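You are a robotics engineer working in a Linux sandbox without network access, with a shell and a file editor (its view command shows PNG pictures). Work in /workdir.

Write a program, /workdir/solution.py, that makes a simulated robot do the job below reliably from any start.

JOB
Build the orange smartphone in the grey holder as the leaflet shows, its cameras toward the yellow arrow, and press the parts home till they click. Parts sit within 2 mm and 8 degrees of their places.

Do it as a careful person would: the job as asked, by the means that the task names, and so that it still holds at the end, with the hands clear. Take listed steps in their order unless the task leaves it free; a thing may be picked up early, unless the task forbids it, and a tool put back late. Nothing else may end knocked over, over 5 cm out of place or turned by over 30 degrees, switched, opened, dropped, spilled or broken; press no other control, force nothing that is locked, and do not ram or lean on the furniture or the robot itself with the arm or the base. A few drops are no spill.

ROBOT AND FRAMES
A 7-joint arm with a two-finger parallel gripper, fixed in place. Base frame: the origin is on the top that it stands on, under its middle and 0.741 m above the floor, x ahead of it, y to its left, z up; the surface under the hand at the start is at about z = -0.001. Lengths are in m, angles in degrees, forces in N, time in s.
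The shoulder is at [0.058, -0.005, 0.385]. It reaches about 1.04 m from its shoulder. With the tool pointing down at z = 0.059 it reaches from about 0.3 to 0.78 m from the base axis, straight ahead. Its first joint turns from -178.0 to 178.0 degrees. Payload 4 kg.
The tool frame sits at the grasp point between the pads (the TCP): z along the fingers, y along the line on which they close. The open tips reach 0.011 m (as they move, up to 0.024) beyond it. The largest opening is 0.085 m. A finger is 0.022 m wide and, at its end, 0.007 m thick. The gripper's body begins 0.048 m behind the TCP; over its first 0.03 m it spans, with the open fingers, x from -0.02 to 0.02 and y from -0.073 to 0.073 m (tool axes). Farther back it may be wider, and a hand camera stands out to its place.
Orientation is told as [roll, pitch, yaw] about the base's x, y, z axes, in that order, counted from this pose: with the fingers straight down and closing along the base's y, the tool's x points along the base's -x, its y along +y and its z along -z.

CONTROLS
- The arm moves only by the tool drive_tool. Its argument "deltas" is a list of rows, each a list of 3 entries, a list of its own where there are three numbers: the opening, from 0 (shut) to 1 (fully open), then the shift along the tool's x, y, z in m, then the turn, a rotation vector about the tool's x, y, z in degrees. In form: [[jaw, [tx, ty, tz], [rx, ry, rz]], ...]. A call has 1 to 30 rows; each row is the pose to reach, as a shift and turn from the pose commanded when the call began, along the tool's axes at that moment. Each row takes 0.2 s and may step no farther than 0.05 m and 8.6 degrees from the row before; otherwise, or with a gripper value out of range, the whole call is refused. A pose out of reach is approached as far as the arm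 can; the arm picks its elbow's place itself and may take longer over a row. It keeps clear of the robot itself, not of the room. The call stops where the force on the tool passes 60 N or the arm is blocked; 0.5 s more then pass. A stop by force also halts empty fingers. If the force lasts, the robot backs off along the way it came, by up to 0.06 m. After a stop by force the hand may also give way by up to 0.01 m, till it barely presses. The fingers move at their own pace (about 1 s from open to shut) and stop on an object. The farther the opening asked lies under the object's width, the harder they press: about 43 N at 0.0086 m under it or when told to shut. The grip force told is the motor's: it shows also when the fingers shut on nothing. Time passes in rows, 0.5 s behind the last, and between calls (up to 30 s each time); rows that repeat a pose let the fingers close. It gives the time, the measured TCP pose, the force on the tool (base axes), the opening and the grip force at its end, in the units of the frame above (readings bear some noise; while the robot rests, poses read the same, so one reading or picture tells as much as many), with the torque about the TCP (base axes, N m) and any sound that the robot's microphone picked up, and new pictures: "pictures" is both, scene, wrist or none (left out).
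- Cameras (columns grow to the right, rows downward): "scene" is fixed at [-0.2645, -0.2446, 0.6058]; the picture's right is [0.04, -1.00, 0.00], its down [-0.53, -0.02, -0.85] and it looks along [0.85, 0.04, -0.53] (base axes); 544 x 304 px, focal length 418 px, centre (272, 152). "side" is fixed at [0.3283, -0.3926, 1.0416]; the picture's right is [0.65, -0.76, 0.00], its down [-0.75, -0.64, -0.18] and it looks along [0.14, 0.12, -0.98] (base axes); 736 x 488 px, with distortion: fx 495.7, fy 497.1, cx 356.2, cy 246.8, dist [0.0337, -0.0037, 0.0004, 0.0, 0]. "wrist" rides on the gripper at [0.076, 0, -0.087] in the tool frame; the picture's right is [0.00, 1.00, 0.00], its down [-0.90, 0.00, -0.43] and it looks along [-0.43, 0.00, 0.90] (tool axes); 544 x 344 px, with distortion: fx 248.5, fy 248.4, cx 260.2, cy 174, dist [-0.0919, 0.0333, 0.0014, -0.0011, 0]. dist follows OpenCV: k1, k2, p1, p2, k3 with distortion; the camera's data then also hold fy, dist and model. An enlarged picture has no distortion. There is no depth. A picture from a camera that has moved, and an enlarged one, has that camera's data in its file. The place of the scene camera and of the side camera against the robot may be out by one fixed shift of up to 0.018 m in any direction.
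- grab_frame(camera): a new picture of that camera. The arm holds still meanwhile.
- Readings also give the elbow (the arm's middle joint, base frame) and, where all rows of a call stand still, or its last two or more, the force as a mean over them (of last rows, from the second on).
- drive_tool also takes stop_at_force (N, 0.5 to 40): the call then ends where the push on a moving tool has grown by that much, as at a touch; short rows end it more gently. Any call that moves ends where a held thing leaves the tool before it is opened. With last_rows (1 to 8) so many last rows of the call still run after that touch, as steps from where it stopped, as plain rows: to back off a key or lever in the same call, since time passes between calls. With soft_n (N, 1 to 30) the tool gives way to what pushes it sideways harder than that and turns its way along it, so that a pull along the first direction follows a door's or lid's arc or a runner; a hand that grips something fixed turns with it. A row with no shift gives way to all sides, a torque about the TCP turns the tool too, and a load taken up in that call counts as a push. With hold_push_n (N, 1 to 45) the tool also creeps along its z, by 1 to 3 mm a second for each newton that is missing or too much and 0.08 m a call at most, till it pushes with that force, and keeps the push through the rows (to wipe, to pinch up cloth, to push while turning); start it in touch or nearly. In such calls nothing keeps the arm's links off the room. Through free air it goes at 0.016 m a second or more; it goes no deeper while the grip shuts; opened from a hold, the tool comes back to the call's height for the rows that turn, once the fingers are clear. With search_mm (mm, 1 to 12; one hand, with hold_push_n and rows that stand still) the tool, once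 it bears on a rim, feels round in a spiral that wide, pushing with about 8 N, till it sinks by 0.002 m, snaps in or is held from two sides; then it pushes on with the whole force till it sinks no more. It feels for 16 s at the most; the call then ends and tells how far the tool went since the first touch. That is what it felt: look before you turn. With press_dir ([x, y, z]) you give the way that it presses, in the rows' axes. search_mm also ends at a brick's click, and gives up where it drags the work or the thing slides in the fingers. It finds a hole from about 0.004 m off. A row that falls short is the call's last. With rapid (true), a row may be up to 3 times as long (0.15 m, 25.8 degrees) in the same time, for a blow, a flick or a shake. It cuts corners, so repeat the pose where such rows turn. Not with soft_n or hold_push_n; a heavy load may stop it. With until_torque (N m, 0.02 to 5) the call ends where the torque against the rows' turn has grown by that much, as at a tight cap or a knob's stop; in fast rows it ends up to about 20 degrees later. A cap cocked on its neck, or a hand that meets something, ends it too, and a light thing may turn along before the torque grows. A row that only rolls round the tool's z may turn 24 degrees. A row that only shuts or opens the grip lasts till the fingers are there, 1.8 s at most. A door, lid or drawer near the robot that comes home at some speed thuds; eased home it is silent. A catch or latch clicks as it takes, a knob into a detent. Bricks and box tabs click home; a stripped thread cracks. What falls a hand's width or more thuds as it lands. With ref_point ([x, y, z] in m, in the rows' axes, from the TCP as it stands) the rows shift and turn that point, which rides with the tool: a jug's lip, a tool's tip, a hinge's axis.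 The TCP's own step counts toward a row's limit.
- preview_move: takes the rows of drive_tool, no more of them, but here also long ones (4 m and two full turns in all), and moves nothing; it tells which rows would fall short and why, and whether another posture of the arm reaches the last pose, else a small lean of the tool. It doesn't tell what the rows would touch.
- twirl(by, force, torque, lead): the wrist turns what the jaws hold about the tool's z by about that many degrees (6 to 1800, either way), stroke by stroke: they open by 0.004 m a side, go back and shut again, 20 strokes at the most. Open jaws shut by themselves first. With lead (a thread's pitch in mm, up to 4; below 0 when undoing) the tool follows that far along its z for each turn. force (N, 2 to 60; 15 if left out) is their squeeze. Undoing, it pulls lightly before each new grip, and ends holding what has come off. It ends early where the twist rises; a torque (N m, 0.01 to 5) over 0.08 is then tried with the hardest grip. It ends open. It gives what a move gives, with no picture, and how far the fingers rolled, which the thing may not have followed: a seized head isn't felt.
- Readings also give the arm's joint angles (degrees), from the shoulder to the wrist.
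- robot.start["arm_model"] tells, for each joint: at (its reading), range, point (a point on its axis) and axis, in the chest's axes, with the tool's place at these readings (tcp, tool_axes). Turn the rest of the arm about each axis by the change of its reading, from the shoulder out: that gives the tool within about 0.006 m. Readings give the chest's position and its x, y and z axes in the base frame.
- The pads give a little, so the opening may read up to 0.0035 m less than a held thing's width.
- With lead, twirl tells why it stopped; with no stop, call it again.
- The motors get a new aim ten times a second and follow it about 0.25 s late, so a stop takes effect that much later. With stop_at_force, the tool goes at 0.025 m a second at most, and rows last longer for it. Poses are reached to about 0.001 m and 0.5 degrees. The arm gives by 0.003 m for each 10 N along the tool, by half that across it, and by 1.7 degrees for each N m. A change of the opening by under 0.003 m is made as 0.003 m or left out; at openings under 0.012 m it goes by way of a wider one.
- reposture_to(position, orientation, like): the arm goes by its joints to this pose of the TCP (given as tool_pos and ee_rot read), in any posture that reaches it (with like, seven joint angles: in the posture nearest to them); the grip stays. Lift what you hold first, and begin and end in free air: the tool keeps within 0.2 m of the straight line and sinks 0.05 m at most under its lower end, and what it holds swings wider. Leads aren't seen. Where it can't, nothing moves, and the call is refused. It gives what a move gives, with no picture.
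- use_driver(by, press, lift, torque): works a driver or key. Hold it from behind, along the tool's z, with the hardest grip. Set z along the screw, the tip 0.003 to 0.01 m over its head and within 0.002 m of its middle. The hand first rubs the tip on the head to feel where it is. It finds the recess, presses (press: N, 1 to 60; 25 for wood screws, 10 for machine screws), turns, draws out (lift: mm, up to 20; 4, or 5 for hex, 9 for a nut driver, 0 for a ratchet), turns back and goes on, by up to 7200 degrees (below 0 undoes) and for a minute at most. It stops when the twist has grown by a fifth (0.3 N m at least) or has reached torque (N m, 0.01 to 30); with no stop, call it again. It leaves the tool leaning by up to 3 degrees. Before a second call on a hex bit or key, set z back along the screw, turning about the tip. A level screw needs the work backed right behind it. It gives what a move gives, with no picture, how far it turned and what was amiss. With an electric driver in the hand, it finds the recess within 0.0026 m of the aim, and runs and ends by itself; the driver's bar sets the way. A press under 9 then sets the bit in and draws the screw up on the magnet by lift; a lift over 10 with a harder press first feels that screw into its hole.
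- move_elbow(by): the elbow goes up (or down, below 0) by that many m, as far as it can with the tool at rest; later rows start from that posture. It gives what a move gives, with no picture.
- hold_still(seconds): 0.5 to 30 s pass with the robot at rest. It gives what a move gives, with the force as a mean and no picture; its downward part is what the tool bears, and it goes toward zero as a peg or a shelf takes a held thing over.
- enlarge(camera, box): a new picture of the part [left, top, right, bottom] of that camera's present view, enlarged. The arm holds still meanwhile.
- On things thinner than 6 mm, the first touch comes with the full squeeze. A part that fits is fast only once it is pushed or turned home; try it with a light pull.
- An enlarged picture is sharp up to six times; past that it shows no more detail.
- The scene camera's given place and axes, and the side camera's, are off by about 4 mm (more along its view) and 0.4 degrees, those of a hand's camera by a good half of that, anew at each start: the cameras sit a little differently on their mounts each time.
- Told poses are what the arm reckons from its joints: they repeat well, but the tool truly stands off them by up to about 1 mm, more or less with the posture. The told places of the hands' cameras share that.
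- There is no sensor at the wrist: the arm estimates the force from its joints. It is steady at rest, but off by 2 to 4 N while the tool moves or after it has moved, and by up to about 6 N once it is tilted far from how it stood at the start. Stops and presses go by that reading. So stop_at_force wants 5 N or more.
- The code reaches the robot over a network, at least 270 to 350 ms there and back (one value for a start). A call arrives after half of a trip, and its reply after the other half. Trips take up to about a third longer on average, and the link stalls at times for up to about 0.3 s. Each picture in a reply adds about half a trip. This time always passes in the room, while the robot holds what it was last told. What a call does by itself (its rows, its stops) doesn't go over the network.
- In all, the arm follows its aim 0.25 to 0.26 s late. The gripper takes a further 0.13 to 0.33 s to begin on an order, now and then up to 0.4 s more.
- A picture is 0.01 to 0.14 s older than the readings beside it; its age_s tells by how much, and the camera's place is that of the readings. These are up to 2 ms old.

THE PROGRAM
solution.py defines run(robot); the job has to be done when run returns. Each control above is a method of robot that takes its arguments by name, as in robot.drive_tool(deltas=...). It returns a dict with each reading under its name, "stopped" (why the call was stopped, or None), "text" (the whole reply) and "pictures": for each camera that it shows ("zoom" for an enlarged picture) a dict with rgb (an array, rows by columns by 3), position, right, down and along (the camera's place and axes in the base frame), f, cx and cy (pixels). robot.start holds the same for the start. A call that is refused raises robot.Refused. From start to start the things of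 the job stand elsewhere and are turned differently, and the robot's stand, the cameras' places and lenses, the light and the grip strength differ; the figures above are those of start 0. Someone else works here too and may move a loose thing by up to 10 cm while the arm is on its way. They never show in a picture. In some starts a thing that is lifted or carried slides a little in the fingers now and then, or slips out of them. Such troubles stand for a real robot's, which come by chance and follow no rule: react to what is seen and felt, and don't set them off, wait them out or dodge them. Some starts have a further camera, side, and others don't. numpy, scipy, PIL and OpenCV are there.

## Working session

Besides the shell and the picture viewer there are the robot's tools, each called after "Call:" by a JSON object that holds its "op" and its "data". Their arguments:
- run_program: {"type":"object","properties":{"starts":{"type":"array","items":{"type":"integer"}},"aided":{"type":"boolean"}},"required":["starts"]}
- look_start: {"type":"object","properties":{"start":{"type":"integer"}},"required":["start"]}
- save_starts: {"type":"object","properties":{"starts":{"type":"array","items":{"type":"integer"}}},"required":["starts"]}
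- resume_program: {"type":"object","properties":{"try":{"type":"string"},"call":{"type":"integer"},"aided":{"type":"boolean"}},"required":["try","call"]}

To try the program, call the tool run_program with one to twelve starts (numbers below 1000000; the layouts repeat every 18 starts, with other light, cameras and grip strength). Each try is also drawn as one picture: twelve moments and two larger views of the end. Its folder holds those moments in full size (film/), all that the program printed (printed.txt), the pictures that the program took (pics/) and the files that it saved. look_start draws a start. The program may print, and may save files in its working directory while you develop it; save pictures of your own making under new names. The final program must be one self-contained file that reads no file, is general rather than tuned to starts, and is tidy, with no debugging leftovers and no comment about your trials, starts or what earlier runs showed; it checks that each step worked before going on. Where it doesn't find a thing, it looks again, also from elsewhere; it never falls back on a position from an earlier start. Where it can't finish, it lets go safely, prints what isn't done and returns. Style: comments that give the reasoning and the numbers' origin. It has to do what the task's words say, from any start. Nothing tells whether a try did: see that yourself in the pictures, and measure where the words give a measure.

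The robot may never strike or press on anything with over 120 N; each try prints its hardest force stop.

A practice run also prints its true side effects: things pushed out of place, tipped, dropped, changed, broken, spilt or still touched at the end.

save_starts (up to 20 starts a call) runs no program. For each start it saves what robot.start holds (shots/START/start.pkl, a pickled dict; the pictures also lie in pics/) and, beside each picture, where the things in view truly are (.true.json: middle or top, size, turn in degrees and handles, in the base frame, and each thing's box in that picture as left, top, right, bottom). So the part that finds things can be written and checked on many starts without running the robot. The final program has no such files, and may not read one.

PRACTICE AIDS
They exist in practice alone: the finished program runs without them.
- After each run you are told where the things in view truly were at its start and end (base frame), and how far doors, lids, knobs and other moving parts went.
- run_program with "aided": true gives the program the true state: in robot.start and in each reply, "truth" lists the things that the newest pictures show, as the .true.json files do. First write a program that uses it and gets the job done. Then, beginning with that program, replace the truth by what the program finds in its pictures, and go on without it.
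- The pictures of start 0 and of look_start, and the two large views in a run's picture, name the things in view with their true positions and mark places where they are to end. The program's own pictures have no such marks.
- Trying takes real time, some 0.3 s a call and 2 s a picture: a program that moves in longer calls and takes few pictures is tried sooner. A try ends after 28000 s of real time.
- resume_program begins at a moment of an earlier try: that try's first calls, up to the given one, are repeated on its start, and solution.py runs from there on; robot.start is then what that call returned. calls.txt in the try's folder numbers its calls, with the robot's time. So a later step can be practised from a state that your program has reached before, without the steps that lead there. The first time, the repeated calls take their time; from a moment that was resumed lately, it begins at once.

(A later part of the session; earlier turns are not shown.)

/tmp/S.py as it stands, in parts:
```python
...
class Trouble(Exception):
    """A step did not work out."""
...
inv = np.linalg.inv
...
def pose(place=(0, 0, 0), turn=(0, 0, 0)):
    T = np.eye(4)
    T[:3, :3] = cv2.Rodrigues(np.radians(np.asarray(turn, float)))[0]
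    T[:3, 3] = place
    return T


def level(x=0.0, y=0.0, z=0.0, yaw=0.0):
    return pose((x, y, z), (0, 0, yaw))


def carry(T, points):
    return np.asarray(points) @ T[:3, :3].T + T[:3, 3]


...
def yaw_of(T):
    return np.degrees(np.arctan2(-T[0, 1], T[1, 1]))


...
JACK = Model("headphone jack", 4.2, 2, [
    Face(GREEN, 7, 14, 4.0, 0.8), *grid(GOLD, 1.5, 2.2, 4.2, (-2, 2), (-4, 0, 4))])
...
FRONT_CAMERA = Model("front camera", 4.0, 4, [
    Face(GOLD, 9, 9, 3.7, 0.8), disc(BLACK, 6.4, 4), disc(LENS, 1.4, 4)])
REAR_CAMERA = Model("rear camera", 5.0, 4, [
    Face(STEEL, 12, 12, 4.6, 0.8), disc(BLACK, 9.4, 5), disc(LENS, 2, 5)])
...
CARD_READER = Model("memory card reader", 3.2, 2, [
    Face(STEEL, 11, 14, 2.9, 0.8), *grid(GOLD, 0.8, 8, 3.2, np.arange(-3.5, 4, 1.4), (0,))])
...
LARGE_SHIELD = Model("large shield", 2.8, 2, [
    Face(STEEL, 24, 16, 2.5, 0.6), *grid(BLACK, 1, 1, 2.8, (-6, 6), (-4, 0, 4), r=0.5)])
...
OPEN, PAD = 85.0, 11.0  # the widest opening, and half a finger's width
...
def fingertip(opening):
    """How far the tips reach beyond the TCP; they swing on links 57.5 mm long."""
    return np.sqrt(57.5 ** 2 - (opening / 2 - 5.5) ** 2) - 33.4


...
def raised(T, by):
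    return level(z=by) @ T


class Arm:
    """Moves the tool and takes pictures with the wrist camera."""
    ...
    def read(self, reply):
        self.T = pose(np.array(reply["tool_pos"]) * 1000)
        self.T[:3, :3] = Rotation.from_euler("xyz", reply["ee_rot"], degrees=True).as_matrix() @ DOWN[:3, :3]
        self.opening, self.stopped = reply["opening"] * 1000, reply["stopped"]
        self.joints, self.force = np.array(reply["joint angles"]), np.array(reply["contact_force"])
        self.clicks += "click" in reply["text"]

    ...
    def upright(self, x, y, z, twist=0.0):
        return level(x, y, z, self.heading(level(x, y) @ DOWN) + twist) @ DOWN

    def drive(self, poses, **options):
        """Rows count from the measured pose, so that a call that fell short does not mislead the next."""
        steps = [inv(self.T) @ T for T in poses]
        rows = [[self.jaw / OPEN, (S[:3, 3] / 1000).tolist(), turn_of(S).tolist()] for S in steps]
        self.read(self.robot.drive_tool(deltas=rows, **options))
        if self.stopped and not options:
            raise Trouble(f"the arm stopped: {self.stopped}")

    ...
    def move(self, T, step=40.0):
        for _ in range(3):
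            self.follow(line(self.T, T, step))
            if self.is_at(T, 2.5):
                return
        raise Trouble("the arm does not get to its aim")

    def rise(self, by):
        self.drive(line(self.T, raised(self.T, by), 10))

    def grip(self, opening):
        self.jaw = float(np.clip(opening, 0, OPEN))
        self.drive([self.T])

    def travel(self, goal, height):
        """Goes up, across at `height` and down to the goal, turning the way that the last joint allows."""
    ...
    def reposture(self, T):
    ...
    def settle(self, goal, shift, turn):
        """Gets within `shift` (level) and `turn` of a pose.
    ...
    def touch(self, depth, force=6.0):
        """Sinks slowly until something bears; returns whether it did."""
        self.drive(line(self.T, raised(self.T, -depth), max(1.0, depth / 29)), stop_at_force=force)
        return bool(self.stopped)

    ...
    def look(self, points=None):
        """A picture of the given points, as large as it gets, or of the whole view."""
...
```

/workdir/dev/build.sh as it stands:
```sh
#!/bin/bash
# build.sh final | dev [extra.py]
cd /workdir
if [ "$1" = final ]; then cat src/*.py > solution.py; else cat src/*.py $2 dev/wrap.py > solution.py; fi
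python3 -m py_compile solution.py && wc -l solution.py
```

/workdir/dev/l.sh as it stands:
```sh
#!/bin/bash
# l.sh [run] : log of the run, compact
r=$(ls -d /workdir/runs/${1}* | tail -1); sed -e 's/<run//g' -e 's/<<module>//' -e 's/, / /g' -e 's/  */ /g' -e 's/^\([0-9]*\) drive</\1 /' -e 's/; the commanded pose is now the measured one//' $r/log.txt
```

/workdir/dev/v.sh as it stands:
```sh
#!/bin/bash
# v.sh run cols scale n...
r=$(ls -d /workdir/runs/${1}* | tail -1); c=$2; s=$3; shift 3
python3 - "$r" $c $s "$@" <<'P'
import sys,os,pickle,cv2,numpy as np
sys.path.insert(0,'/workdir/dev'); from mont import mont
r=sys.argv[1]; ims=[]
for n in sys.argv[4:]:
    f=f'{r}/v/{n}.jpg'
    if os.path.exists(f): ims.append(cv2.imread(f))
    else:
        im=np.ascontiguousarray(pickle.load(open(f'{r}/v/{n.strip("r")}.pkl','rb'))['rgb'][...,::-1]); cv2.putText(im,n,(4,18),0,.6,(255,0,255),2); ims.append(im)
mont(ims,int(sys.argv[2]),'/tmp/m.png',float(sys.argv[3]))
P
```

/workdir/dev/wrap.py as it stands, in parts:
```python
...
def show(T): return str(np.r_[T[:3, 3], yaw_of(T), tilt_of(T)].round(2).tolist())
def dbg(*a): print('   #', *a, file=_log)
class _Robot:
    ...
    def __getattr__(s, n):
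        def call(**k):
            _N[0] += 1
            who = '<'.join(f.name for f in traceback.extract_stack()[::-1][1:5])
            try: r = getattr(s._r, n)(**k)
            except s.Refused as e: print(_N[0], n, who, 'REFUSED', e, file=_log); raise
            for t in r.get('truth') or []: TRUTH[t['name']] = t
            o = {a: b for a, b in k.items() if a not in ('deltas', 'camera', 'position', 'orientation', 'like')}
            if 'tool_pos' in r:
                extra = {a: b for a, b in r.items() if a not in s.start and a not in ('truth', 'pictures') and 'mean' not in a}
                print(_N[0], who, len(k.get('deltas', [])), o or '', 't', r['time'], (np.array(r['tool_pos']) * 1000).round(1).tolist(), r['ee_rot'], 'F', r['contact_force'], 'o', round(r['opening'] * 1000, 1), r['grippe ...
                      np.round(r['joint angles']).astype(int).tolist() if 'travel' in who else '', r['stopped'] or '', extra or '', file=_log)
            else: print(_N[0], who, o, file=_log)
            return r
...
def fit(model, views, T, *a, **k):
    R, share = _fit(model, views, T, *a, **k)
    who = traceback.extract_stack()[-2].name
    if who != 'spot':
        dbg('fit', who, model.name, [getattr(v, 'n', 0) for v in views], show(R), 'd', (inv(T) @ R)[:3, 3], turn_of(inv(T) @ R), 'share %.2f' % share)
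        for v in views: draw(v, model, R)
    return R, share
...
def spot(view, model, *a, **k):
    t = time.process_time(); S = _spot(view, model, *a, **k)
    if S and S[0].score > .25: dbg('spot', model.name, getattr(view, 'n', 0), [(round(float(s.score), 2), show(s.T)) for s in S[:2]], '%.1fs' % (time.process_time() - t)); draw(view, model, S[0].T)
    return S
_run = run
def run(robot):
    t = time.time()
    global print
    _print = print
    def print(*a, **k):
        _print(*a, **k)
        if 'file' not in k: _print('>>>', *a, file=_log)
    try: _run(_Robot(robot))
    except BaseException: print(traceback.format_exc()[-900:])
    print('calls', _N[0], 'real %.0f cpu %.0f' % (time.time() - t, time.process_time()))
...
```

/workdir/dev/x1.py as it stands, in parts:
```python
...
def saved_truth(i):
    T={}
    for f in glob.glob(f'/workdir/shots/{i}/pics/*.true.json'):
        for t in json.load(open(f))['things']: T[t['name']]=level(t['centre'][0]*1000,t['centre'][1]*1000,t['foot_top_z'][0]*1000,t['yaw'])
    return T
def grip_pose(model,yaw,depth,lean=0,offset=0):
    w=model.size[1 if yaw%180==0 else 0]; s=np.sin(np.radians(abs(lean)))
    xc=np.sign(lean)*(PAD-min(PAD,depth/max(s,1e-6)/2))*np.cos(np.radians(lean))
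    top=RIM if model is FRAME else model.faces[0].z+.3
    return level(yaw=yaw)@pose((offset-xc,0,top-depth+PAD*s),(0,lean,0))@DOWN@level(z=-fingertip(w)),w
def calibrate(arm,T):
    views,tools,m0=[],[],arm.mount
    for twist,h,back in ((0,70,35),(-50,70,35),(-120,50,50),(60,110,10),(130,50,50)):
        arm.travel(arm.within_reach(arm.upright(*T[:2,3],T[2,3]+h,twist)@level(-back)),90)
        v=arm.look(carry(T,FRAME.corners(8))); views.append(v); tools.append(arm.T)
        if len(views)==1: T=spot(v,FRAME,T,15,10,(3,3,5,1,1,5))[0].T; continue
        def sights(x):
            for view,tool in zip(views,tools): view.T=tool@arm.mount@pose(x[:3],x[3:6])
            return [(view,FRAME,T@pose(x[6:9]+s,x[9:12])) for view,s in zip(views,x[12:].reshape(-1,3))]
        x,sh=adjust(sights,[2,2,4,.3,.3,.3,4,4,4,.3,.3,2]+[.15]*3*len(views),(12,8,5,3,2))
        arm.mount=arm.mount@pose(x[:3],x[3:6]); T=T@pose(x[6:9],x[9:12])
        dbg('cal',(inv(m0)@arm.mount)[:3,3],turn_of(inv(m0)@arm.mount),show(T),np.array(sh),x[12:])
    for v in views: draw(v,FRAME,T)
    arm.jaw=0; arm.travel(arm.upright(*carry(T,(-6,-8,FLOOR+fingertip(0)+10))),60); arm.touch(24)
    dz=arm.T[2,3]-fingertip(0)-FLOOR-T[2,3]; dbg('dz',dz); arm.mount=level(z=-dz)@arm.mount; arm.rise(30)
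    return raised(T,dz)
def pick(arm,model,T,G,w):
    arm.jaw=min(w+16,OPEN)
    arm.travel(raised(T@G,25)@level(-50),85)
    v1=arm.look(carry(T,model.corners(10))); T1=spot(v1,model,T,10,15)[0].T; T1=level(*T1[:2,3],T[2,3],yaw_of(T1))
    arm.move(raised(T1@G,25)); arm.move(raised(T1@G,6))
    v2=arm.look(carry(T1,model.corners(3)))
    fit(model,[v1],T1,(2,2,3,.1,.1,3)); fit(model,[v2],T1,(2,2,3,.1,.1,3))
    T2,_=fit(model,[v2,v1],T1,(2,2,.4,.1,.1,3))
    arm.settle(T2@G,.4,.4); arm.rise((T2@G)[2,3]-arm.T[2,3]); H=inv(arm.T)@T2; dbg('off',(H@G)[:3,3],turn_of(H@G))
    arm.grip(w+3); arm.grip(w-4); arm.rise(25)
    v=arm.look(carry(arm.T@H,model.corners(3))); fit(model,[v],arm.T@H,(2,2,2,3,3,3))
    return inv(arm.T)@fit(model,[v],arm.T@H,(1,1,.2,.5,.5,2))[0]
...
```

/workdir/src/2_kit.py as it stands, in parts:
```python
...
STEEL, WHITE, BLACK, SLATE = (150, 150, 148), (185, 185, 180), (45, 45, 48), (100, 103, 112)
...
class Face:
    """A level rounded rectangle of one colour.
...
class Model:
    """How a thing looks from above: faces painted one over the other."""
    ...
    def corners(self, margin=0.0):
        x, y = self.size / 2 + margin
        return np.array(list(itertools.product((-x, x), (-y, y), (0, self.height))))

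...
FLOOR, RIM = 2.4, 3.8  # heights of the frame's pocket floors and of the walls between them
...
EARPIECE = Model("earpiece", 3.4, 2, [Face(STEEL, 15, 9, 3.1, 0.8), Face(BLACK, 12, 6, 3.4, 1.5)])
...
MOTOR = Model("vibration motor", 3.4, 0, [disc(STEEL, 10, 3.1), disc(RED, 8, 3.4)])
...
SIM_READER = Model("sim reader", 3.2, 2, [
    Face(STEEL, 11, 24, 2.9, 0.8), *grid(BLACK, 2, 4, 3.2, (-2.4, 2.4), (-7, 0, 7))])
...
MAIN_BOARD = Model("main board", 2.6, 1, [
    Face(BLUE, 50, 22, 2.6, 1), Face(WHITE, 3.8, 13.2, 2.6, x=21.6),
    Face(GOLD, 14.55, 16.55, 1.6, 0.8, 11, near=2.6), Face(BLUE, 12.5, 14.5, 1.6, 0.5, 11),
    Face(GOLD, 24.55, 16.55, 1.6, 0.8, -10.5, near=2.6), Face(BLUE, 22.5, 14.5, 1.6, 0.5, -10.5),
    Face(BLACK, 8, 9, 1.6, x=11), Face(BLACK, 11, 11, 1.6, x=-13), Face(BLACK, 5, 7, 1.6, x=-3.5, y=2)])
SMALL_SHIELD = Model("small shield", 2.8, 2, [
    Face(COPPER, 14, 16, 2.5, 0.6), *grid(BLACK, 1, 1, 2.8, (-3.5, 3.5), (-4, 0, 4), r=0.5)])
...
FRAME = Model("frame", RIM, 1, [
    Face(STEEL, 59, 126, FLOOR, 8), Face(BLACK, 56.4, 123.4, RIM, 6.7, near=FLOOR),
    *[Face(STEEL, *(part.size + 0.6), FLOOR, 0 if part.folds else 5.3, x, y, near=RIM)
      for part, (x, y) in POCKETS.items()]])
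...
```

View /tmp/m.png

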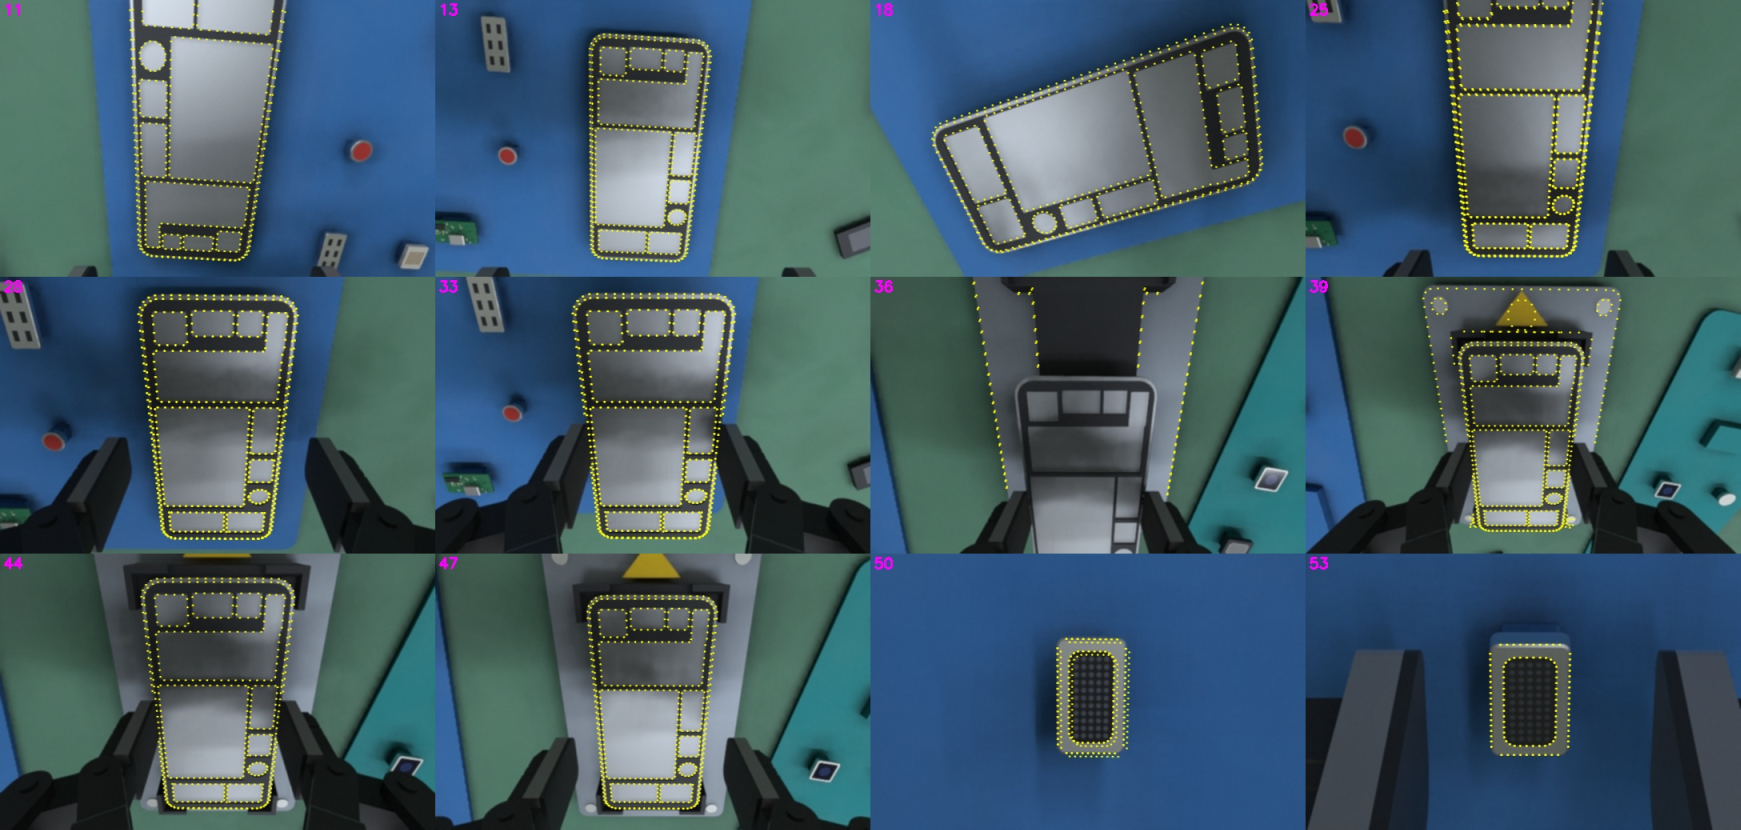

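```bash
cd /workdir && sed -i "s/ and 'mean' not in a}/ and 'mean' not in a and 'joints allow' not in a and 'stopped' not in a}/; s/r\['stopped'\] or '', extra/(r['stopped'] or '')[11:50], extra/" dev/wrap.py && cat >> src/2_kit.py <<'E'
# The sides of the two shut fingers as the wrist camera sees them, with the slit between the pads.
FINGERS = Model("fingers", 0, 2, [Face(SLATE, 11.2, 33.8, 0), Face(BLACK, 1.6, 33.8, 0)])

E
python3 - <<'E'
s=open('/workdir/dev/x1.py').read()
a=s.index('def calibrate'); b=s.index('def pick')
s=s[:a]+'''def calibrate(arm,T):
    arm.jaw=0; arm.travel(arm.upright(*carry(T,(-6,-8,FLOOR+fingertip(0)+20))),60); m0=arm.mount
    side=np.array([[0,0,1,PAD],[1,0,0,0],[0,1,0,3.6],[0,0,0,1.]])
    v=arm.look(carry(arm.T@side,FINGERS.corners(8))); v.boxes=[]
    S=inv(arm.T)@spot(v,FINGERS,arm.T@side,8,0,(4,4,4,.01,.01,.01))[0].T
    arm.mount=pose(side[:3,3]-S[:3,3])@arm.mount; dbg('cal',(inv(m0)@arm.mount)[:3,3])
    v=arm.look(carry(T,FRAME.corners(8))); T=spot(v,FRAME,T,15,10,(3,3,5,.3,.3,5))[0].T
    arm.move(arm.upright(*carry(T,(-6,-8,FLOOR+fingertip(0)+6)))); arm.touch(14)
    v=arm.look(carry(T,FRAME.corners(3))); T=fit(FRAME,[v],T,(2,2,2,.5,.5,1))[0]
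    dz=carry(inv(T)@arm.T,(0,0,fingertip(0)))[2]-FLOOR; ray=side[:3,3]-arm.mount[:3,3]
    arm.mount=pose(-ray*dz/ray[2])@arm.mount; dbg('dz',dz,(inv(m0)@arm.mount)[:3,3]); T=arm.T@arm.mount@inv(v.T)@T; arm.rise(30)
    return level(*T[:3,3],yaw_of(T))
'''+s[b:]
s=s[:s.index('def run(')]
open('/workdir/dev/x0.py','w').write(s)
open('/workdir/dev/x2.py','w').write(s+'''
def zset(arm,z):
    for k in range(6):
        d=z-arm.T[2,3]
        if k and abs(d)<.2: break
        arm.drive(([raised(arm.T,3)]*2 if k else [])+[raised(arm.T,d*(1 if k==0 else .5))]*3)
def run(robot):
    arm=Arm(robot); tr=saved_truth(7); F0=tr['small phone frame']
    arm.reposture(arm.upright(*F0[:2,3],300))
    F0=calibrate(arm,F0); dbg(show(F0))
    for model,xy,yaw in ((EARPIECE,(-30,180),180),(SIM_READER,(-74,55),270),(SMALL_SHIELD,(-122,120),270),(MOTOR,(-74,0),270),(MAIN_BOARD,(-2,120),270)):
      T=F0@level(*xy)
      try:
        G,w=grip_pose(model,yaw,0); arm.jaw=w+12; arm.travel(raised(T@G,5),70)
        for depth in (2.4,1.8,1.3,.9,.5):
            v=arm.look(carry(T,model.corners(5))); T=spot(v,model,T,6,15,(2,2,2,.1,.1,5))[0].T
            arm.settle(T@G,.4,.5); zset(arm,(T@G)[2,3]-depth); arm.grip(w+3); H=inv(arm.T)@T; dbg('DEPTH',model.name,(H@G)[:3,3])
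            arm.grip(w-4); z=arm.T[2,3]; arm.rise(6)
            v=arm.look(carry(arm.T@H,model.corners(3))); fit(model,[v],arm.T@H,(2,2,2,5,5,5))
            arm.touch(9); dbg('back',arm.T[2,3]-z,arm.opening); arm.grip(w+12); arm.rise(6)
      except Exception as e: dbg('EXC',e); arm.look(carry(T,model.corners(10))); arm.grip(w+12); arm.rise(20)
''')
E
dev/build.sh dev dev/x2.py
```

```text
735 solution.py
```

Call:
{"op": "run_program", "data": {"starts": [7], "aided": true}}

```text
start 7: the program ran to its end; ended at 232 s after 174 calls; force stops 0; side effects: none; picture: runs/010_start7/film.png
truly, at the start (base frame, m): small phone frame middle [0.394, -0.125, 0.005], turned -54.0 degrees; phone earpiece middle [0.522, 0.006, 0.005], turned -54.0 degrees; headphone jack middle [0.468, 0.078, 0.005], turned -54.0 degrees; sim reader middle [0.395, -0.033, 0.004], turned -54.0 degrees; memory card reader middle [0.368, 0.004, 0.004], turned -54.0 degrees; vibration motor middle [0.351, -0.066, 0.005], turned -54.0 degrees; phone loudspeaker middle [0.596, -0.332, 0.005], turned -55.0 degrees; rear camera middle [0.549, -0.032, 0.005], turned -54.0 degrees; front camera middle [0.494, 0.043, 0.005], turned -54.0 degrees; small main board middle [0.49, -0.053, 0.004], turned -54.0 degrees; large shield middle [0.448, 0.004, 0.004], turned -54.0 degrees; small shield middle [0.419, 0.044, 0.004], turned -54.0 degrees; charging port board middle [0.288, -0.065, 0.005], turned -54.0 degrees; small phone battery middle [0.539, -0.38, 0.005], turned -55.0 degrees; wide board bracket middle [0.453, -0.272, -0.006], turned -25.0 degrees; narrow antenna bracket middle [0.732, -0.263, 0.002], turned -55.0 degrees
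truly, at the end (base frame, m): small phone frame middle [0.394, -0.125, 0.005], turned -54.0 degrees; phone earpiece middle [0.529, 0.011, 0.0], turned -51.0 degrees; headphone jack middle [0.468, 0.078, 0.005], turned -54.0 degrees; sim reader middle [0.399, -0.038, 0.001], turned -54.0 degrees; memory card reader middle [0.368, 0.004, 0.004], turned -54.0 degrees; vibration motor middle [0.35, -0.066, 0.005], turned -51.0 degrees; phone loudspeaker middle [0.596, -0.332, 0.005], turned -55.0 degrees; rear camera middle [0.549, -0.031, 0.005], turned -54.0 degrees; front camera middle [0.494, 0.043, 0.005], turned -54.0 degrees; small main board middle [0.492, -0.054, 0.004], turned -53.0 degrees; large shield middle [0.448, 0.004, 0.004], turned -54.0 degrees; small shield middle [0.422, 0.039, 0.003], turned -54.0 degrees; charging port board middle [0.288, -0.065, 0.005], turned -54.0 degrees; small phone battery middle [0.539, -0.38, 0.005], turned -55.0 degrees; wide board bracket middle [0.453, -0.272, -0.006], turned -25.0 degrees; narrow antenna bracket middle [0.732, -0.263, 0.002], turned -55.0 degrees
calls 174 real 137 cpu 2
```

```bash
cd /workdir && dev/l.sh | grep '#' | sed -e "s/) (0.*//" -e 's/fit run .* d /fit d /' | cut -c1-130; dev/l.sh | grep -A12 'spot earpiece' | head -40 | cut -c1-120
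```

```text
 # spot fingers 5 [(0.84 '[394.22 -128.91 48.36 -64.45 89.9]'
 # cal [ 0.32 -1.12 2.4 ]
 # spot frame 6 [(0.9 '[395.28 -125.3 3.07 -53.77 0.24]'
 # fit calibrate frame [9] [394.78 -125.46 3.26 -53.77 0.57] d [-0.17 -0.5 0.19] [ 0.12 -0.38 -0. ] share 0.93
 # dz -0.14071933208652387 [ 0.32 -1.08 2.57]
 # [394.68 -125.43 3.11 -53.77 0.0]
 # spot earpiece 13 [(0.99 '[521.9 5.02 2.34 -53.78 0.01]'
 # DEPTH earpiece [ 0.19 -0.11 -2.43]
 # fit d [-0.52 0.12 -0.12] [ 0.13 0.2 -0.07] share 1.00
 # back 0.0 8.7
 # spot earpiece 25 [(0.99 '[522.08 5.52 2.55 -53.85 0.04]'
 # DEPTH earpiece [-0.22 -0.02 -1.94]
 # fit d [-0.04 0.21 -0.3 ] [ 0.27 0.1 -0.03] share 1.00
 # back -0.29999999999999716 8.7
 # spot earpiece 34 [(0.99 '[522.16 5.52 2.16 -53.72 0.07]'
 # DEPTH earpiece [-0.67 -0.09 -1.16]
 # fit d [-1.03 2.44 -1.06] [ 7.99 -1.34 -0.46] share 0.50
 # back 0.0 5.3
 # spot earpiece 45 [(0.99 '[524.2 6.54 2.51 -53.77 0.07]'
 # DEPTH earpiece [ 0.06 -0.09 -0.7 ]
 # fit d [0. 0. 0.] [-0. -0. -0.] share 0.00
 # back -0.3000000000000007 3.9
 # EXC list index out of range
 # spot sim reader 63 [(0.83 '[395.48 -33.13 2.97 -53.8 0.05]'
 # DEPTH sim reader [ 0.1 0.15 -2.27]
 # EXC the arm stopped: stopped in row 1: the held thing left the tool
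 # spot small shield 74 [(0.94 '[419.13 44.2 2.83 -53.82 0.01]'
 # DEPTH small shield [ 0.46 -0.04 -2.51]
 # fit d [-0.16 -0.58 -0.4 ] [-0.7 -0.5 -0.08] share 0.82
 # back 0.10000000000000142 14.0
 # spot small shield 87 [(0.94 '[418.99 45.49 3.45 -53.8 0.03]'
 # DEPTH small shield [ 0.14 -0.51 -1.93]
 # fit d [ 0.28 -1.52 -3.01] [ 0.4 6.39 -4.24] share 0.39
 # back 0.40000000000000213 10.3
 # spot small shield 97 [(0.95 '[420.2 44.09 3.46 -54.2 0.04]'
 # DEPTH small shield [ 0.37 -0.47 -0.94]
 # fit d [0.13 1.42 2.23] [-1.7 2.9 -2.24] share 0.10
 # back -3.0 10.3
 # EXC list index out of range
 # spot vibration motor 120 [(0.93 '[349.21 -65.63 1.4 -53.77 0.04]')] 0.0s
 # DEPTH vibration motor [ 0.27 -0.15 -2.4 ]
 # fit d [-0.06 0.54 0.48] [-0.1 -0.06 -0. ] share 0.94
 # back -0.29999999999999716 9.9
 # spot vibration motor 131 [(0.93 '[349.77 -65.43 1.62 -53.77 0.05]')] 0.0s
 # DEPTH vibration motor [-0.09 -0.04 -1.62]
 # fit d [-0.08 -0.26 0.39] [-0.06 -1.24 0. ] share 0.93
 # back -0.20000000000000284 9.9
 # spot vibration motor 141 [(0.94 '[349.54 -65.31 1.72 -53.77 0.06]')] 0.0s
 # DEPTH vibration motor [-0.2 0.23 -1.22]
 # EXC the arm stopped: stopped in row 1: the held thing left the tool
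 # spot main board 152 [(0.81 '[490.61 -52.16 3.75 -53.85 0.13]'
 # DEPTH main board [ 0.42 -0.14 -2.24]
 # fit d [-0.05 -0.4 -0.67] [-1.82 0.06 -0.02] share 0.90
 # back 0.1999999999999993 49.7
 # spot main board 164 [(0.8 '[490.75 -51.66 3.52 -54.07 0.14]'
 # DEPTH main board [-0.23 -0.36 -1.61]
 # EXC the arm stopped: stopped in row 1: the held thing left the tool
 # spot earpiece 13 [(0.99 '[521.9 5.02 2.34 -53.78 0.01]') (0.99 '[521.89 5.02 2.34 -53.78 0.01]')] 0.1s
14 settle 3 t 25.5 [522.6 5.3 36.4] [0.0 0.2 126.3] F [1.1 -1.1 0.4] o 20.7 0.0 
15 settle 3 t 26.9 [521.8 5.4 36.0] [0.0 0.2 126.3] F [1.7 0.0 1.7] o 20.7 0.0 
16 zset 3 t 28.3 [521.5 5.2 27.9] [0.1 0.1 126.3] F [-0.1 -0.8 0.9] o 20.7 0.1 
17 zset 5 t 30.0 [521.6 5.1 27.4] [0.0 0.2 126.3] F [0.6 -1.6 0.9] o 20.7 0.0 
18 grip 1 t 31.4 [521.7 5.1 27.4] [0.0 0.2 126.3] F [0.8 -1.7 0.6] o 12.0 0.1 
 # DEPTH earpiece [ 0.19 -0.11 -2.43]
19 grip 1 t 32.6 [521.7 5.1 27.4] [0.0 0.2 126.3] F [0.9 -1.6 0.9] o 8.7 27.4 
20 rise 1 t 33.5 [522.1 5.5 33.0] [0.0 0.2 126.3] F [2.2 -0.4 1.6] o 8.7 27.6 
21 look<_look2 {'box': [214 184 305 241]}
 # fit run earpiece [21] [522.09 5.9 7.82 -53.85 0.24] d [-0.52 0.12 -0.12] [ 0.13 0.2 -0.07] share 1.00
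22 touch 10 {'stop_at_force': 6.0} t 36.8 [522.1 5.3 27.4] [0.0 0.2 126.3] F [0.7 -1.2 1.7] o 8.7 27.6 row 10: the force
 # back 0.0 8.7
--
 # spot earpiece 25 [(0.99 '[522.08 5.52 2.55 -53.85 0.04]') (0.99 '[522.07 5.52 2.55 -53.85 0.04]')] 0.1s
26 zset 3 t 41.0 [522.2 5.3 28.1] [0.0 0.2 126.3] F [1.1 -0.4 1.4] o 21.2 0.1 
27 grip 1 t 42.4 [522.2 5.3 28.1] [0.0 0.2 126.3] F [1.2 -0.5 1.5] o 12.0 0.0 
 # DEPTH earpiece [-0.22 -0.02 -1.94]
28 grip 1 t 43.8 [522.2 5.4 28.2] [0.0 0.2 126.3] F [1.0 -0.5 1.7] o 8.7 16.6 
29 rise 1 t 45.2 [521.8 5.3 33.8] [0.0 0.2 126.3] F [1.1 0.4 0.6] o 8.7 31.5 
30 look<_look2 {'box': [215 184 305 241]}
 # fit run earpiece [30] [521.82 5.68 7.95 -53.88 0.31] d [-0.04 0.21 -0.3 ] [ 0.27 0.1 -0.03] share 1.00
31 touch 10 {'stop_at_force': 6.0} t 48.4 [522.0 5.2 27.9] [0.1 0.2 126.3] F [0.0 -0.5 1.5] o 8.7 31.0 row 10: the force
 # back -0.29999999999999716 8.7
32 grip 1 t 49.8 [522.2 5.2 27.8] [0.0 0.2 126.3] F [0.2 -0.1 1.6] o 21.6 0.1 
33 rise 1 t 50.7 [521.9 5.1 33.8] [0.0 0.2 126.3] F [1.4 -1.5 0.7] o 21.6 0.0 
34 look<_look2 {'box': [214 178 305 235]}
 # spot earpiece 34 [(0.99 '[522.16 5.52 2.16 -53.72 0.07]') (0.99 '[522.16 5.52 2.16 -53.71 0.07]')] 0.1s
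35 settle 3 t 52.6 [522.0 6.3 34.9] [0.0 0.2 126.3] F [-0.4 -0.8 0.1] o 21.6 0.0 
36 settle 3 t 54.0 [522.4 5.2 34.0] [0.1 0.2 126.3] F [0.7 -0.3 1.0] o 21.6 0.0 
37 zset 3 t 55.4 [522.5 5.0 28.5] [0.0 0.2 126.3] F [-0.2 0.7 1.1] o 21.6 0.1 
38 grip 1 t 56.7 [522.5 4.9 28.5] [0.0 0.2 126.3] F [-0.1 1.0 1.2] o 11.5 0.0 
 # DEPTH earpiece [-0.67 -0.09 -1.16]
39 grip 1 t 58.1 [523.2 5.4 29.9] [0.0 0.2 126.3] F [0.4 0.3 3.7] o 5.3 2.3 
40 rise 1 t 59.1 [521.7 5.4 34.7] [0.0 0.2 126.3] F [0.6 -0.1 0.0] o 5.3 0.2 
41 look<_look2 {'box': [214 184 305 241]}
 # fit run earpiece [41] [522.72 8.3 7.3 -54.1 8.1] d [-1.03 2.44 -1.06] [ 7.99 -1.34 -0.46] share 0.50
42 touch 10 {'stop_at_force': 6.0} t 62.2 [522.8 6.1 29.9] [0.0 0.1 126.3] F [0.8 0.1 0.3] o 5.3 0.3 row 10: the force o
 # back 0.0 5.3
43 grip 1 t 63.8 [522.1 5.7 29.8] [0.1 0.1 126.3] F [1.8 -0.3 -0.3] o 21.2 0.0 
```

```bash
cd /workdir && dev/l.sh | sed -n '/spot sim/,$p' | grep -E 'DEPTH|grip|touch' | sed -e "s/{'stop_at_force': 6.0}//" -e 's/ t [0-9.]* / /' | cut -c1-110; dev/l.sh | grep 'look<' | cut -d' ' -f1 | tr '\n' ' '
```

```text
67 grip 1 [395.3 -33.1 28.0] [0.4 0.0 -143.7] F [1.0 -0.9 0.9] o 14.0 0.0 
 # DEPTH sim reader [ 0.1 0.15 -2.27]
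68 grip 1 [396.0 -33.8 29.2] [0.5 0.0 -143.7] F [0.5 -1.8 1.0] o 6.9 0.0 row 1: the held thing left the tool; 
70 grip 1 [396.1 -33.8 29.1] [0.5 0.1 -143.7] F [0.4 -1.9 1.0] o 22.8 0.1 
80 grip 1 [418.8 43.9 27.2] [0.0 0.2 -143.7] F [0.7 -1.3 2.3] o 16.8 0.0 
 # DEPTH small shield [ 0.46 -0.04 -2.51]
81 grip 1 [418.8 43.9 27.2] [0.0 0.2 -143.7] F [0.8 -1.1 2.0] o 14.0 18.3 
84 touch 10  [419.1 44.6 27.3] [0.0 0.2 -143.7] F [0.6 -1.1 2.7] o 14.0 18.5 row 10: the force on the tool cha
85 grip 1 [419.1 44.6 27.2] [0.0 0.2 -143.7] F [0.9 -1.0 2.4] o 26.0 0.0 
90 grip 1 [419.2 45.0 28.4] [0.0 0.2 -143.7] F [0.6 -0.1 2.0] o 17.3 0.1 
 # DEPTH small shield [ 0.14 -0.51 -1.93]
91 grip 1 [419.4 44.8 28.9] [0.1 0.2 -143.8] F [0.9 -1.4 2.7] o 10.3 0.0 
94 touch 10  [419.2 44.7 29.3] [0.0 0.1 -143.8] F [0.4 -0.5 1.0] o 10.3 0.1 row 9: the force on the tool chang
95 grip 1 [419.1 44.8 29.3] [0.0 0.1 -143.8] F [0.2 -0.3 0.8] o 26.0 0.0 
107 grip 1 [420.2 43.5 29.4] [0.0 0.1 -143.8] F [0.5 -1.2 0.4] o 17.3 0.0 
 # DEPTH small shield [ 0.37 -0.47 -0.94]
108 grip 1 [420.2 43.5 29.4] [0.0 0.1 -143.7] F [0.2 -1.5 0.2] o 9.9 0.1 
111 touch 10  [420.3 43.5 26.4] [0.1 0.1 -143.8] F [1.1 -1.5 3.3] o 10.3 1.5 
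112 grip 1 [420.0 44.1 26.4] [0.1 0.1 -143.8] F [-0.3 -0.4 1.8] o 26.5 0.1 
116 grip 1 [419.9 43.9 32.5] [0.1 0.1 -143.8] F [0.6 -0.8 1.4] o 26.5 0.1 
124 grip 1 [349.1 -65.9 26.5] [0.0 0.2 -143.8] F [0.8 -0.3 3.3] o 13.6 0.0 
 # DEPTH vibration motor [ 0.27 -0.15 -2.4 ]
125 grip 1 [349.1 -65.9 26.5] [0.0 0.2 -143.8] F [0.8 -0.3 3.4] o 9.9 29.7 
128 touch 10  [349.0 -65.9 26.2] [0.0 0.2 -143.8] F [0.7 -1.2 0.6] o 9.9 28.7 row 10: the force on the tool ch
129 grip 1 [349.0 -65.9 26.2] [0.0 0.2 -143.8] F [0.9 -1.6 -0.2] o 22.3 0.1 
134 grip 1 [349.9 -65.4 27.5] [0.0 0.2 -143.8] F [0.6 -1.1 1.3] o 12.4 0.1 
 # DEPTH vibration motor [-0.09 -0.04 -1.62]
135 grip 1 [349.9 -65.3 27.4] [0.0 0.2 -143.8] F [0.5 -1.1 1.5] o 9.9 28.8 
138 touch 10  [350.0 -65.2 27.2] [0.0 0.2 -143.8] F [-0.1 -0.4 1.7] o 9.9 28.9 row 10: the force on the tool c
139 grip 1 [350.0 -65.2 27.1] [0.0 0.2 -143.8] F [0.0 -0.7 1.4] o 21.6 0.0 
144 grip 1 [349.6 -65.0 28.0] [0.0 0.2 -143.8] F [0.1 0.0 1.5] o 12.9 0.0 
 # DEPTH vibration motor [-0.2 0.23 -1.22]
145 grip 1 [349.4 -64.3 30.1] [0.0 0.2 -143.7] F [-0.1 1.1 6.0] o 6.0 3.1 
148 grip 1 [349.6 -65.2 33.3] [0.0 0.2 -143.8] F [0.5 0.5 0.0] o 22.3 0.0 
157 grip 1 [490.4 -52.5 25.1] [-0.1 0.0 -143.8] F [1.5 -0.7 1.1] o 53.1 0.0 
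 # DEPTH main board [ 0.42 -0.14 -2.24]
158 grip 1 [490.5 -52.5 25.6] [0.0 0.1 -143.8] F [1.4 -1.0 1.8] o 49.7 20.1 
161 touch 10  [490.7 -52.0 25.8] [-0.1 0.1 -143.8] F [0.8 -0.8 1.3] o 49.7 20.2 row 9: the force on the tool c
162 grip 1 [490.7 -52.0 25.7] [-0.1 0.1 -143.8] F [0.8 -0.7 0.9] o 62.3 0.1 
169 grip 1 [491.2 -51.8 25.5] [-0.1 0.1 -143.8] F [-0.1 -0.3 1.3] o 53.1 0.0 
 # DEPTH main board [-0.23 -0.36 -1.61]
170 grip 1 [491.2 -51.6 26.3] [0.0 0.1 -143.8] F [-1.1 -0.1 4.7] o 48.3 18.7 
173 grip 1 [491.4 -52.1 28.0] [0.1 0.1 -143.7] F [0.6 -0.4 0.7] o 62.1 0.1 
5 6 9 13 21 25 30 34 41 45 53 57 58 63 69 74 83 87 93 97 110 114 115 120 127 131 137 141 147 152 160 164 172 
```

```bash
cd /workdir && dev/v.sh 010 3 1 5 21r 41r 69r 93r 137r 160r 172r 63
```

```text
(no output)
```

View /tmp/m.png

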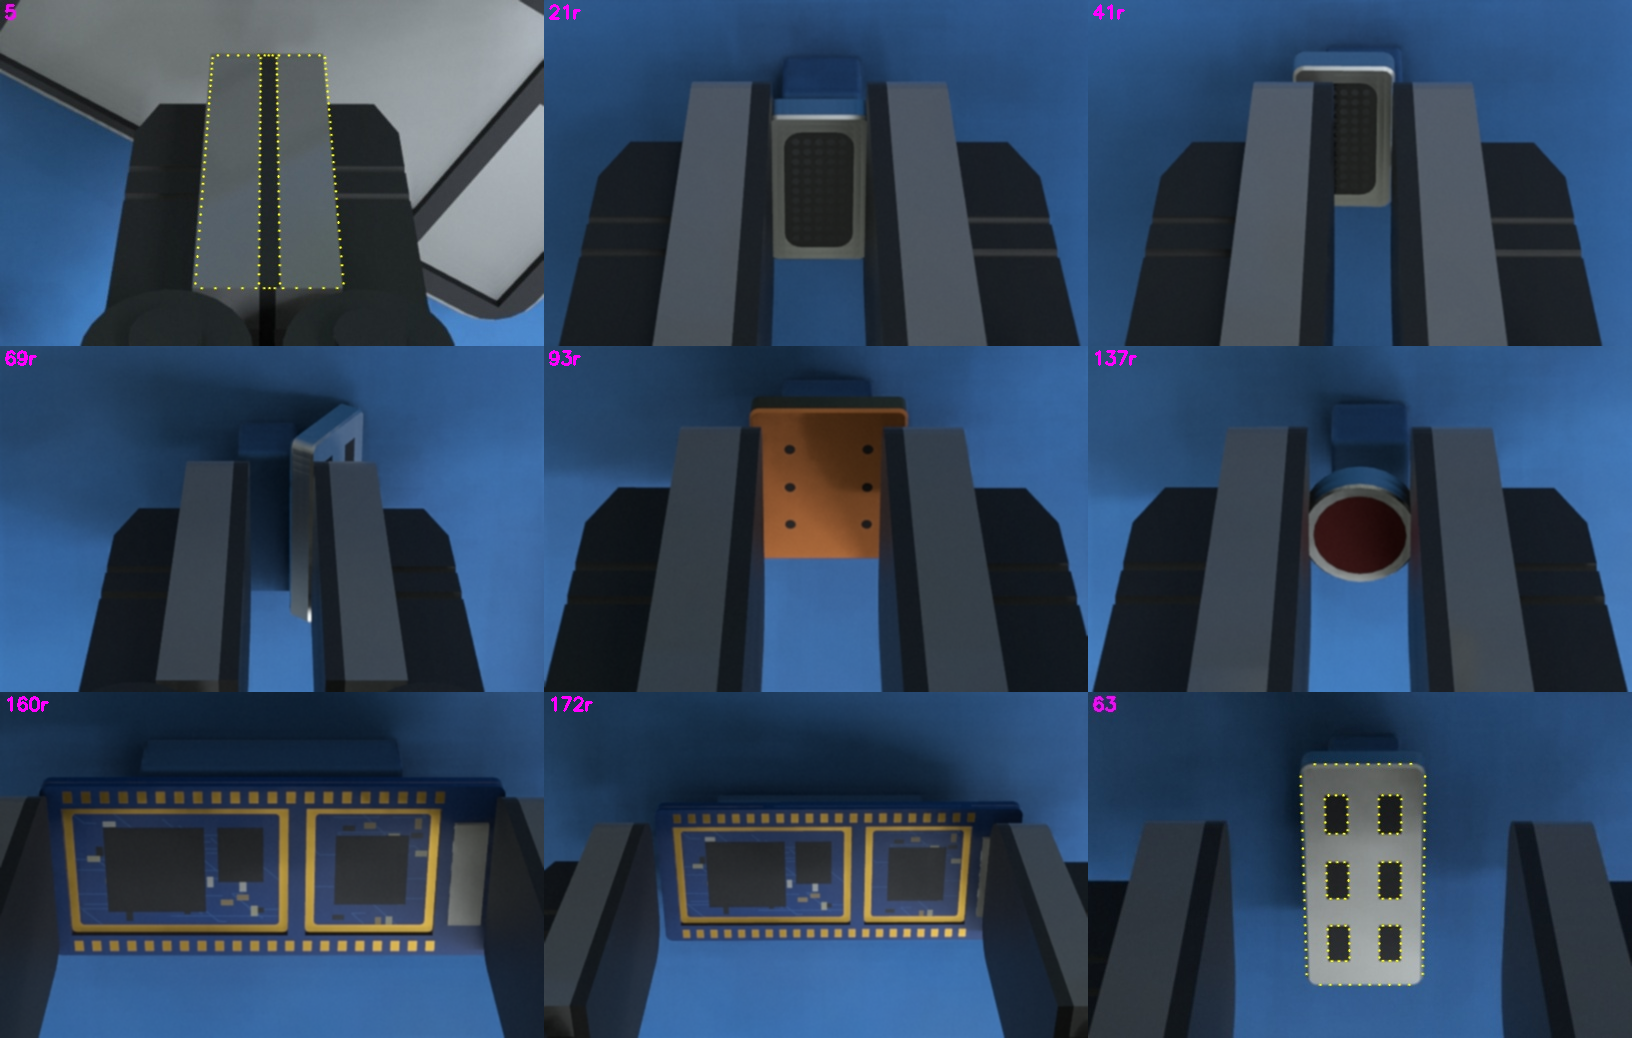

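```bash
cd /workdir && python3 - <<'E'
s=open('/workdir/dev/x2.py').read()
s=s[:s.index('def run(')]
open('/workdir/dev/x0.py','w').write(s)
open('/workdir/dev/x3.py','w').write(s+'''
def run(robot):
    arm=Arm(robot); tr=saved_truth(7); F0=tr['small phone frame']
    arm.reposture(arm.upright(*F0[:2,3],300))
    F0=calibrate(arm,F0); dbg(show(F0))
    for model,xy,yaw in ((REAR_CAMERA,(16,180),180),(EARPIECE,(-30,180),180),(FRONT_CAMERA,(-76,180),180),(JACK,(-120,180),270),(SMALL_SHIELD,(-122,120),270),(LARGE_SHIELD,(-72,120),180),(MAIN_BOARD,(-2,120),270),(SIM_READER,(-74,55),270),(CARD_READER,(-120,55),270),(MOTOR,(-74,0),270)):
      T=F0@level(*xy); res=[]
      try:
        G,w=grip_pose(model,yaw,0); arm.jaw=w+12; arm.travel(raised(T@G,5),70)
        v=arm.look(carry(T,model.corners(5))); T=spot(v,model,T,6,15,(2,2,2,.1,.1,5))[0].T
        arm.settle(T@G,.3,.4); arm.grip(w-6); tops=[]
        for k in range(2):
            arm.touch(10); tops.append(arm.T[2,3]-fingertip(arm.opening)); arm.rise(4)
        top=np.mean(tops); dbg('RES',model.name,'vis base %.2f'%T[2,3],'touch base',np.array(tops)-model.height,arm.joints.round())
        arm.grip(w+3)
        for depth in (2.2,1.8,1.5,1.2,.9,.6,.3):
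            zset(arm,top-depth+fingertip(w)); z=arm.T[2,3]; res.append('%.1f'%(top+fingertip(w)-z))
            arm.grip(w-2); res[-1]+='(%.1f %.1f %d)'%(arm.T[2,3]-z,arm.opening-w,robot.hold_still(seconds=.5)['gripper_force'])
            if arm.opening<w-1.2: raise Trouble('over')
            arm.grip(w+3)
      except Exception as e: res.append('X')
      dbg('RES  ',*res); arm.grip(w+12); arm.rise(20)
''')
E
dev/build.sh dev dev/x3.py
```

```text
742 solution.py
```

Call:
{"op": "run_program", "data": {"starts": [7], "aided": true}}

```text
start 7: the program ran to its end; ended at 332 s after 222 calls; force stops 0; side effects: none; picture: runs/011_start7/film.png
truly, at the start (base frame, m): small phone frame middle [0.394, -0.125, 0.005], turned -54.0 degrees; phone earpiece middle [0.522, 0.006, 0.005], turned -54.0 degrees; headphone jack middle [0.468, 0.078, 0.005], turned -54.0 degrees; sim reader middle [0.395, -0.033, 0.004], turned -54.0 degrees; memory card reader middle [0.368, 0.004, 0.004], turned -54.0 degrees; vibration motor middle [0.351, -0.066, 0.005], turned -54.0 degrees; phone loudspeaker middle [0.596, -0.332, 0.005], turned -55.0 degrees; rear camera middle [0.549, -0.032, 0.005], turned -54.0 degrees; front camera middle [0.494, 0.043, 0.005], turned -54.0 degrees; small main board middle [0.49, -0.053, 0.004], turned -54.0 degrees; large shield middle [0.448, 0.004, 0.004], turned -54.0 degrees; small shield middle [0.419, 0.044, 0.004], turned -54.0 degrees; charging port board middle [0.288, -0.065, 0.005], turned -54.0 degrees; small phone battery middle [0.539, -0.38, 0.005], turned -55.0 degrees; wide board bracket middle [0.453, -0.272, -0.006], turned -25.0 degrees; narrow antenna bracket middle [0.732, -0.263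, 0.002], turned -55.0 degrees
truly, at the end (base frame, m): small phone frame middle [0.395, -0.126, 0.005], turned -54.0 degrees; phone earpiece middle [0.522, 0.006, 0.005], turned -54.0 degrees; headphone jack middle [0.474, 0.068, -0.002], turned 124.0 degrees; sim reader middle [0.398, -0.038, 0.001], turned -54.0 degrees; memory card reader middle [0.369, 0.002, 0.004], turned -52.0 degrees; vibration motor middle [0.348, -0.059, 0.001], turned 37.0 degrees; phone loudspeaker middle [0.596, -0.332, 0.005], turned -55.0 degrees; rear camera middle [0.552, -0.03, 0.005], turned -53.0 degrees; front camera middle [0.505, 0.05, -0.002], turned -54.0 degrees; small main board middle [0.49, -0.053, 0.004], turned -54.0 degrees; large shield middle [0.457, 0.009, 0.002], turned -54.0 degrees; small shield middle [0.423, 0.039, 0.002], turned -54.0 degrees; charging port board middle [0.288, -0.065, 0.005], turned -54.0 degrees; small phone battery middle [0.539, -0.38, 0.005], turned -55.0 degrees; wide board bracket middle [0.453, -0.272, -0.006], turned -25.0 degrees; narrow antenna bracket middle [0.732, -0.263, 0.002], turned -55.0 degrees
calls 222 real 200 cpu 2
```

```bash
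cd /workdir && dev/l.sh | grep 'RES'
```

```text
 # RES rear camera vis base 2.92 touch base [3.05 3.05] [ -5. 55. -1. 98. 2. 27. -52.]
 # RES 2.3 X
 # RES X
 # RES front camera vis base 3.38 touch base [ 2.97 -0.93] [ 6. 53. 1. 108. -2. 19. -57.]
 # RES 2.0(0.1 -3.0 0) X
 # RES headphone jack vis base 3.22 touch base [2.66 2.76] [ 2. 53. -13. 112. 33. 19. -5.]
 # RES 2.2(0.2 -0.1 35) 2.0(-0.1 -0.1 36) 1.4(1.1 -2.6 0) X
 # RES small shield vis base 2.83 touch base [2.91 3.11] [ 2. 50. -6. 123. 36. 8. -5.]
 # RES 2.4(1.5 -4.8 0) X
 # RES large shield vis base 3.53 touch base [2.9 2.9] [ 2. 51. 2. 118. -7. 12. -48.]
 # RES 1.5(0.0 -1.5 0) X
 # RES main board vis base 3.51 touch base [3.08 2.98] [-17. 54. -14. 108. 32. 21. 14.]
 # RES 2.2(0.3 -0.1 19) 1.9(0.1 -0.3 21) 1.6(0.3 -0.3 19) 1.3(0.5 -0.3 4) 0.7(0.1 -0.8 2) 0.6(0.1 -0.8 2) 0.4(0.1 -1.2 3)
 # RES sim reader vis base 3.77 touch base [3.08 2.98] [ -8. 50. -3. 127. 34. 3. 8.]
 # RES 2.2 X
 # RES memory card reader vis base 2.23 touch base [2.98 2.98] [ 2. 50. 2. 133. 31. -3. 4.]
 # RES 2.4 X
 # RES vibration motor vis base 1.53 touch base [2.86 3.01] [-10. 50. 4. 134. 37. -5. 12.]
 # RES 2.2(0.5 -2.4 0) X
```

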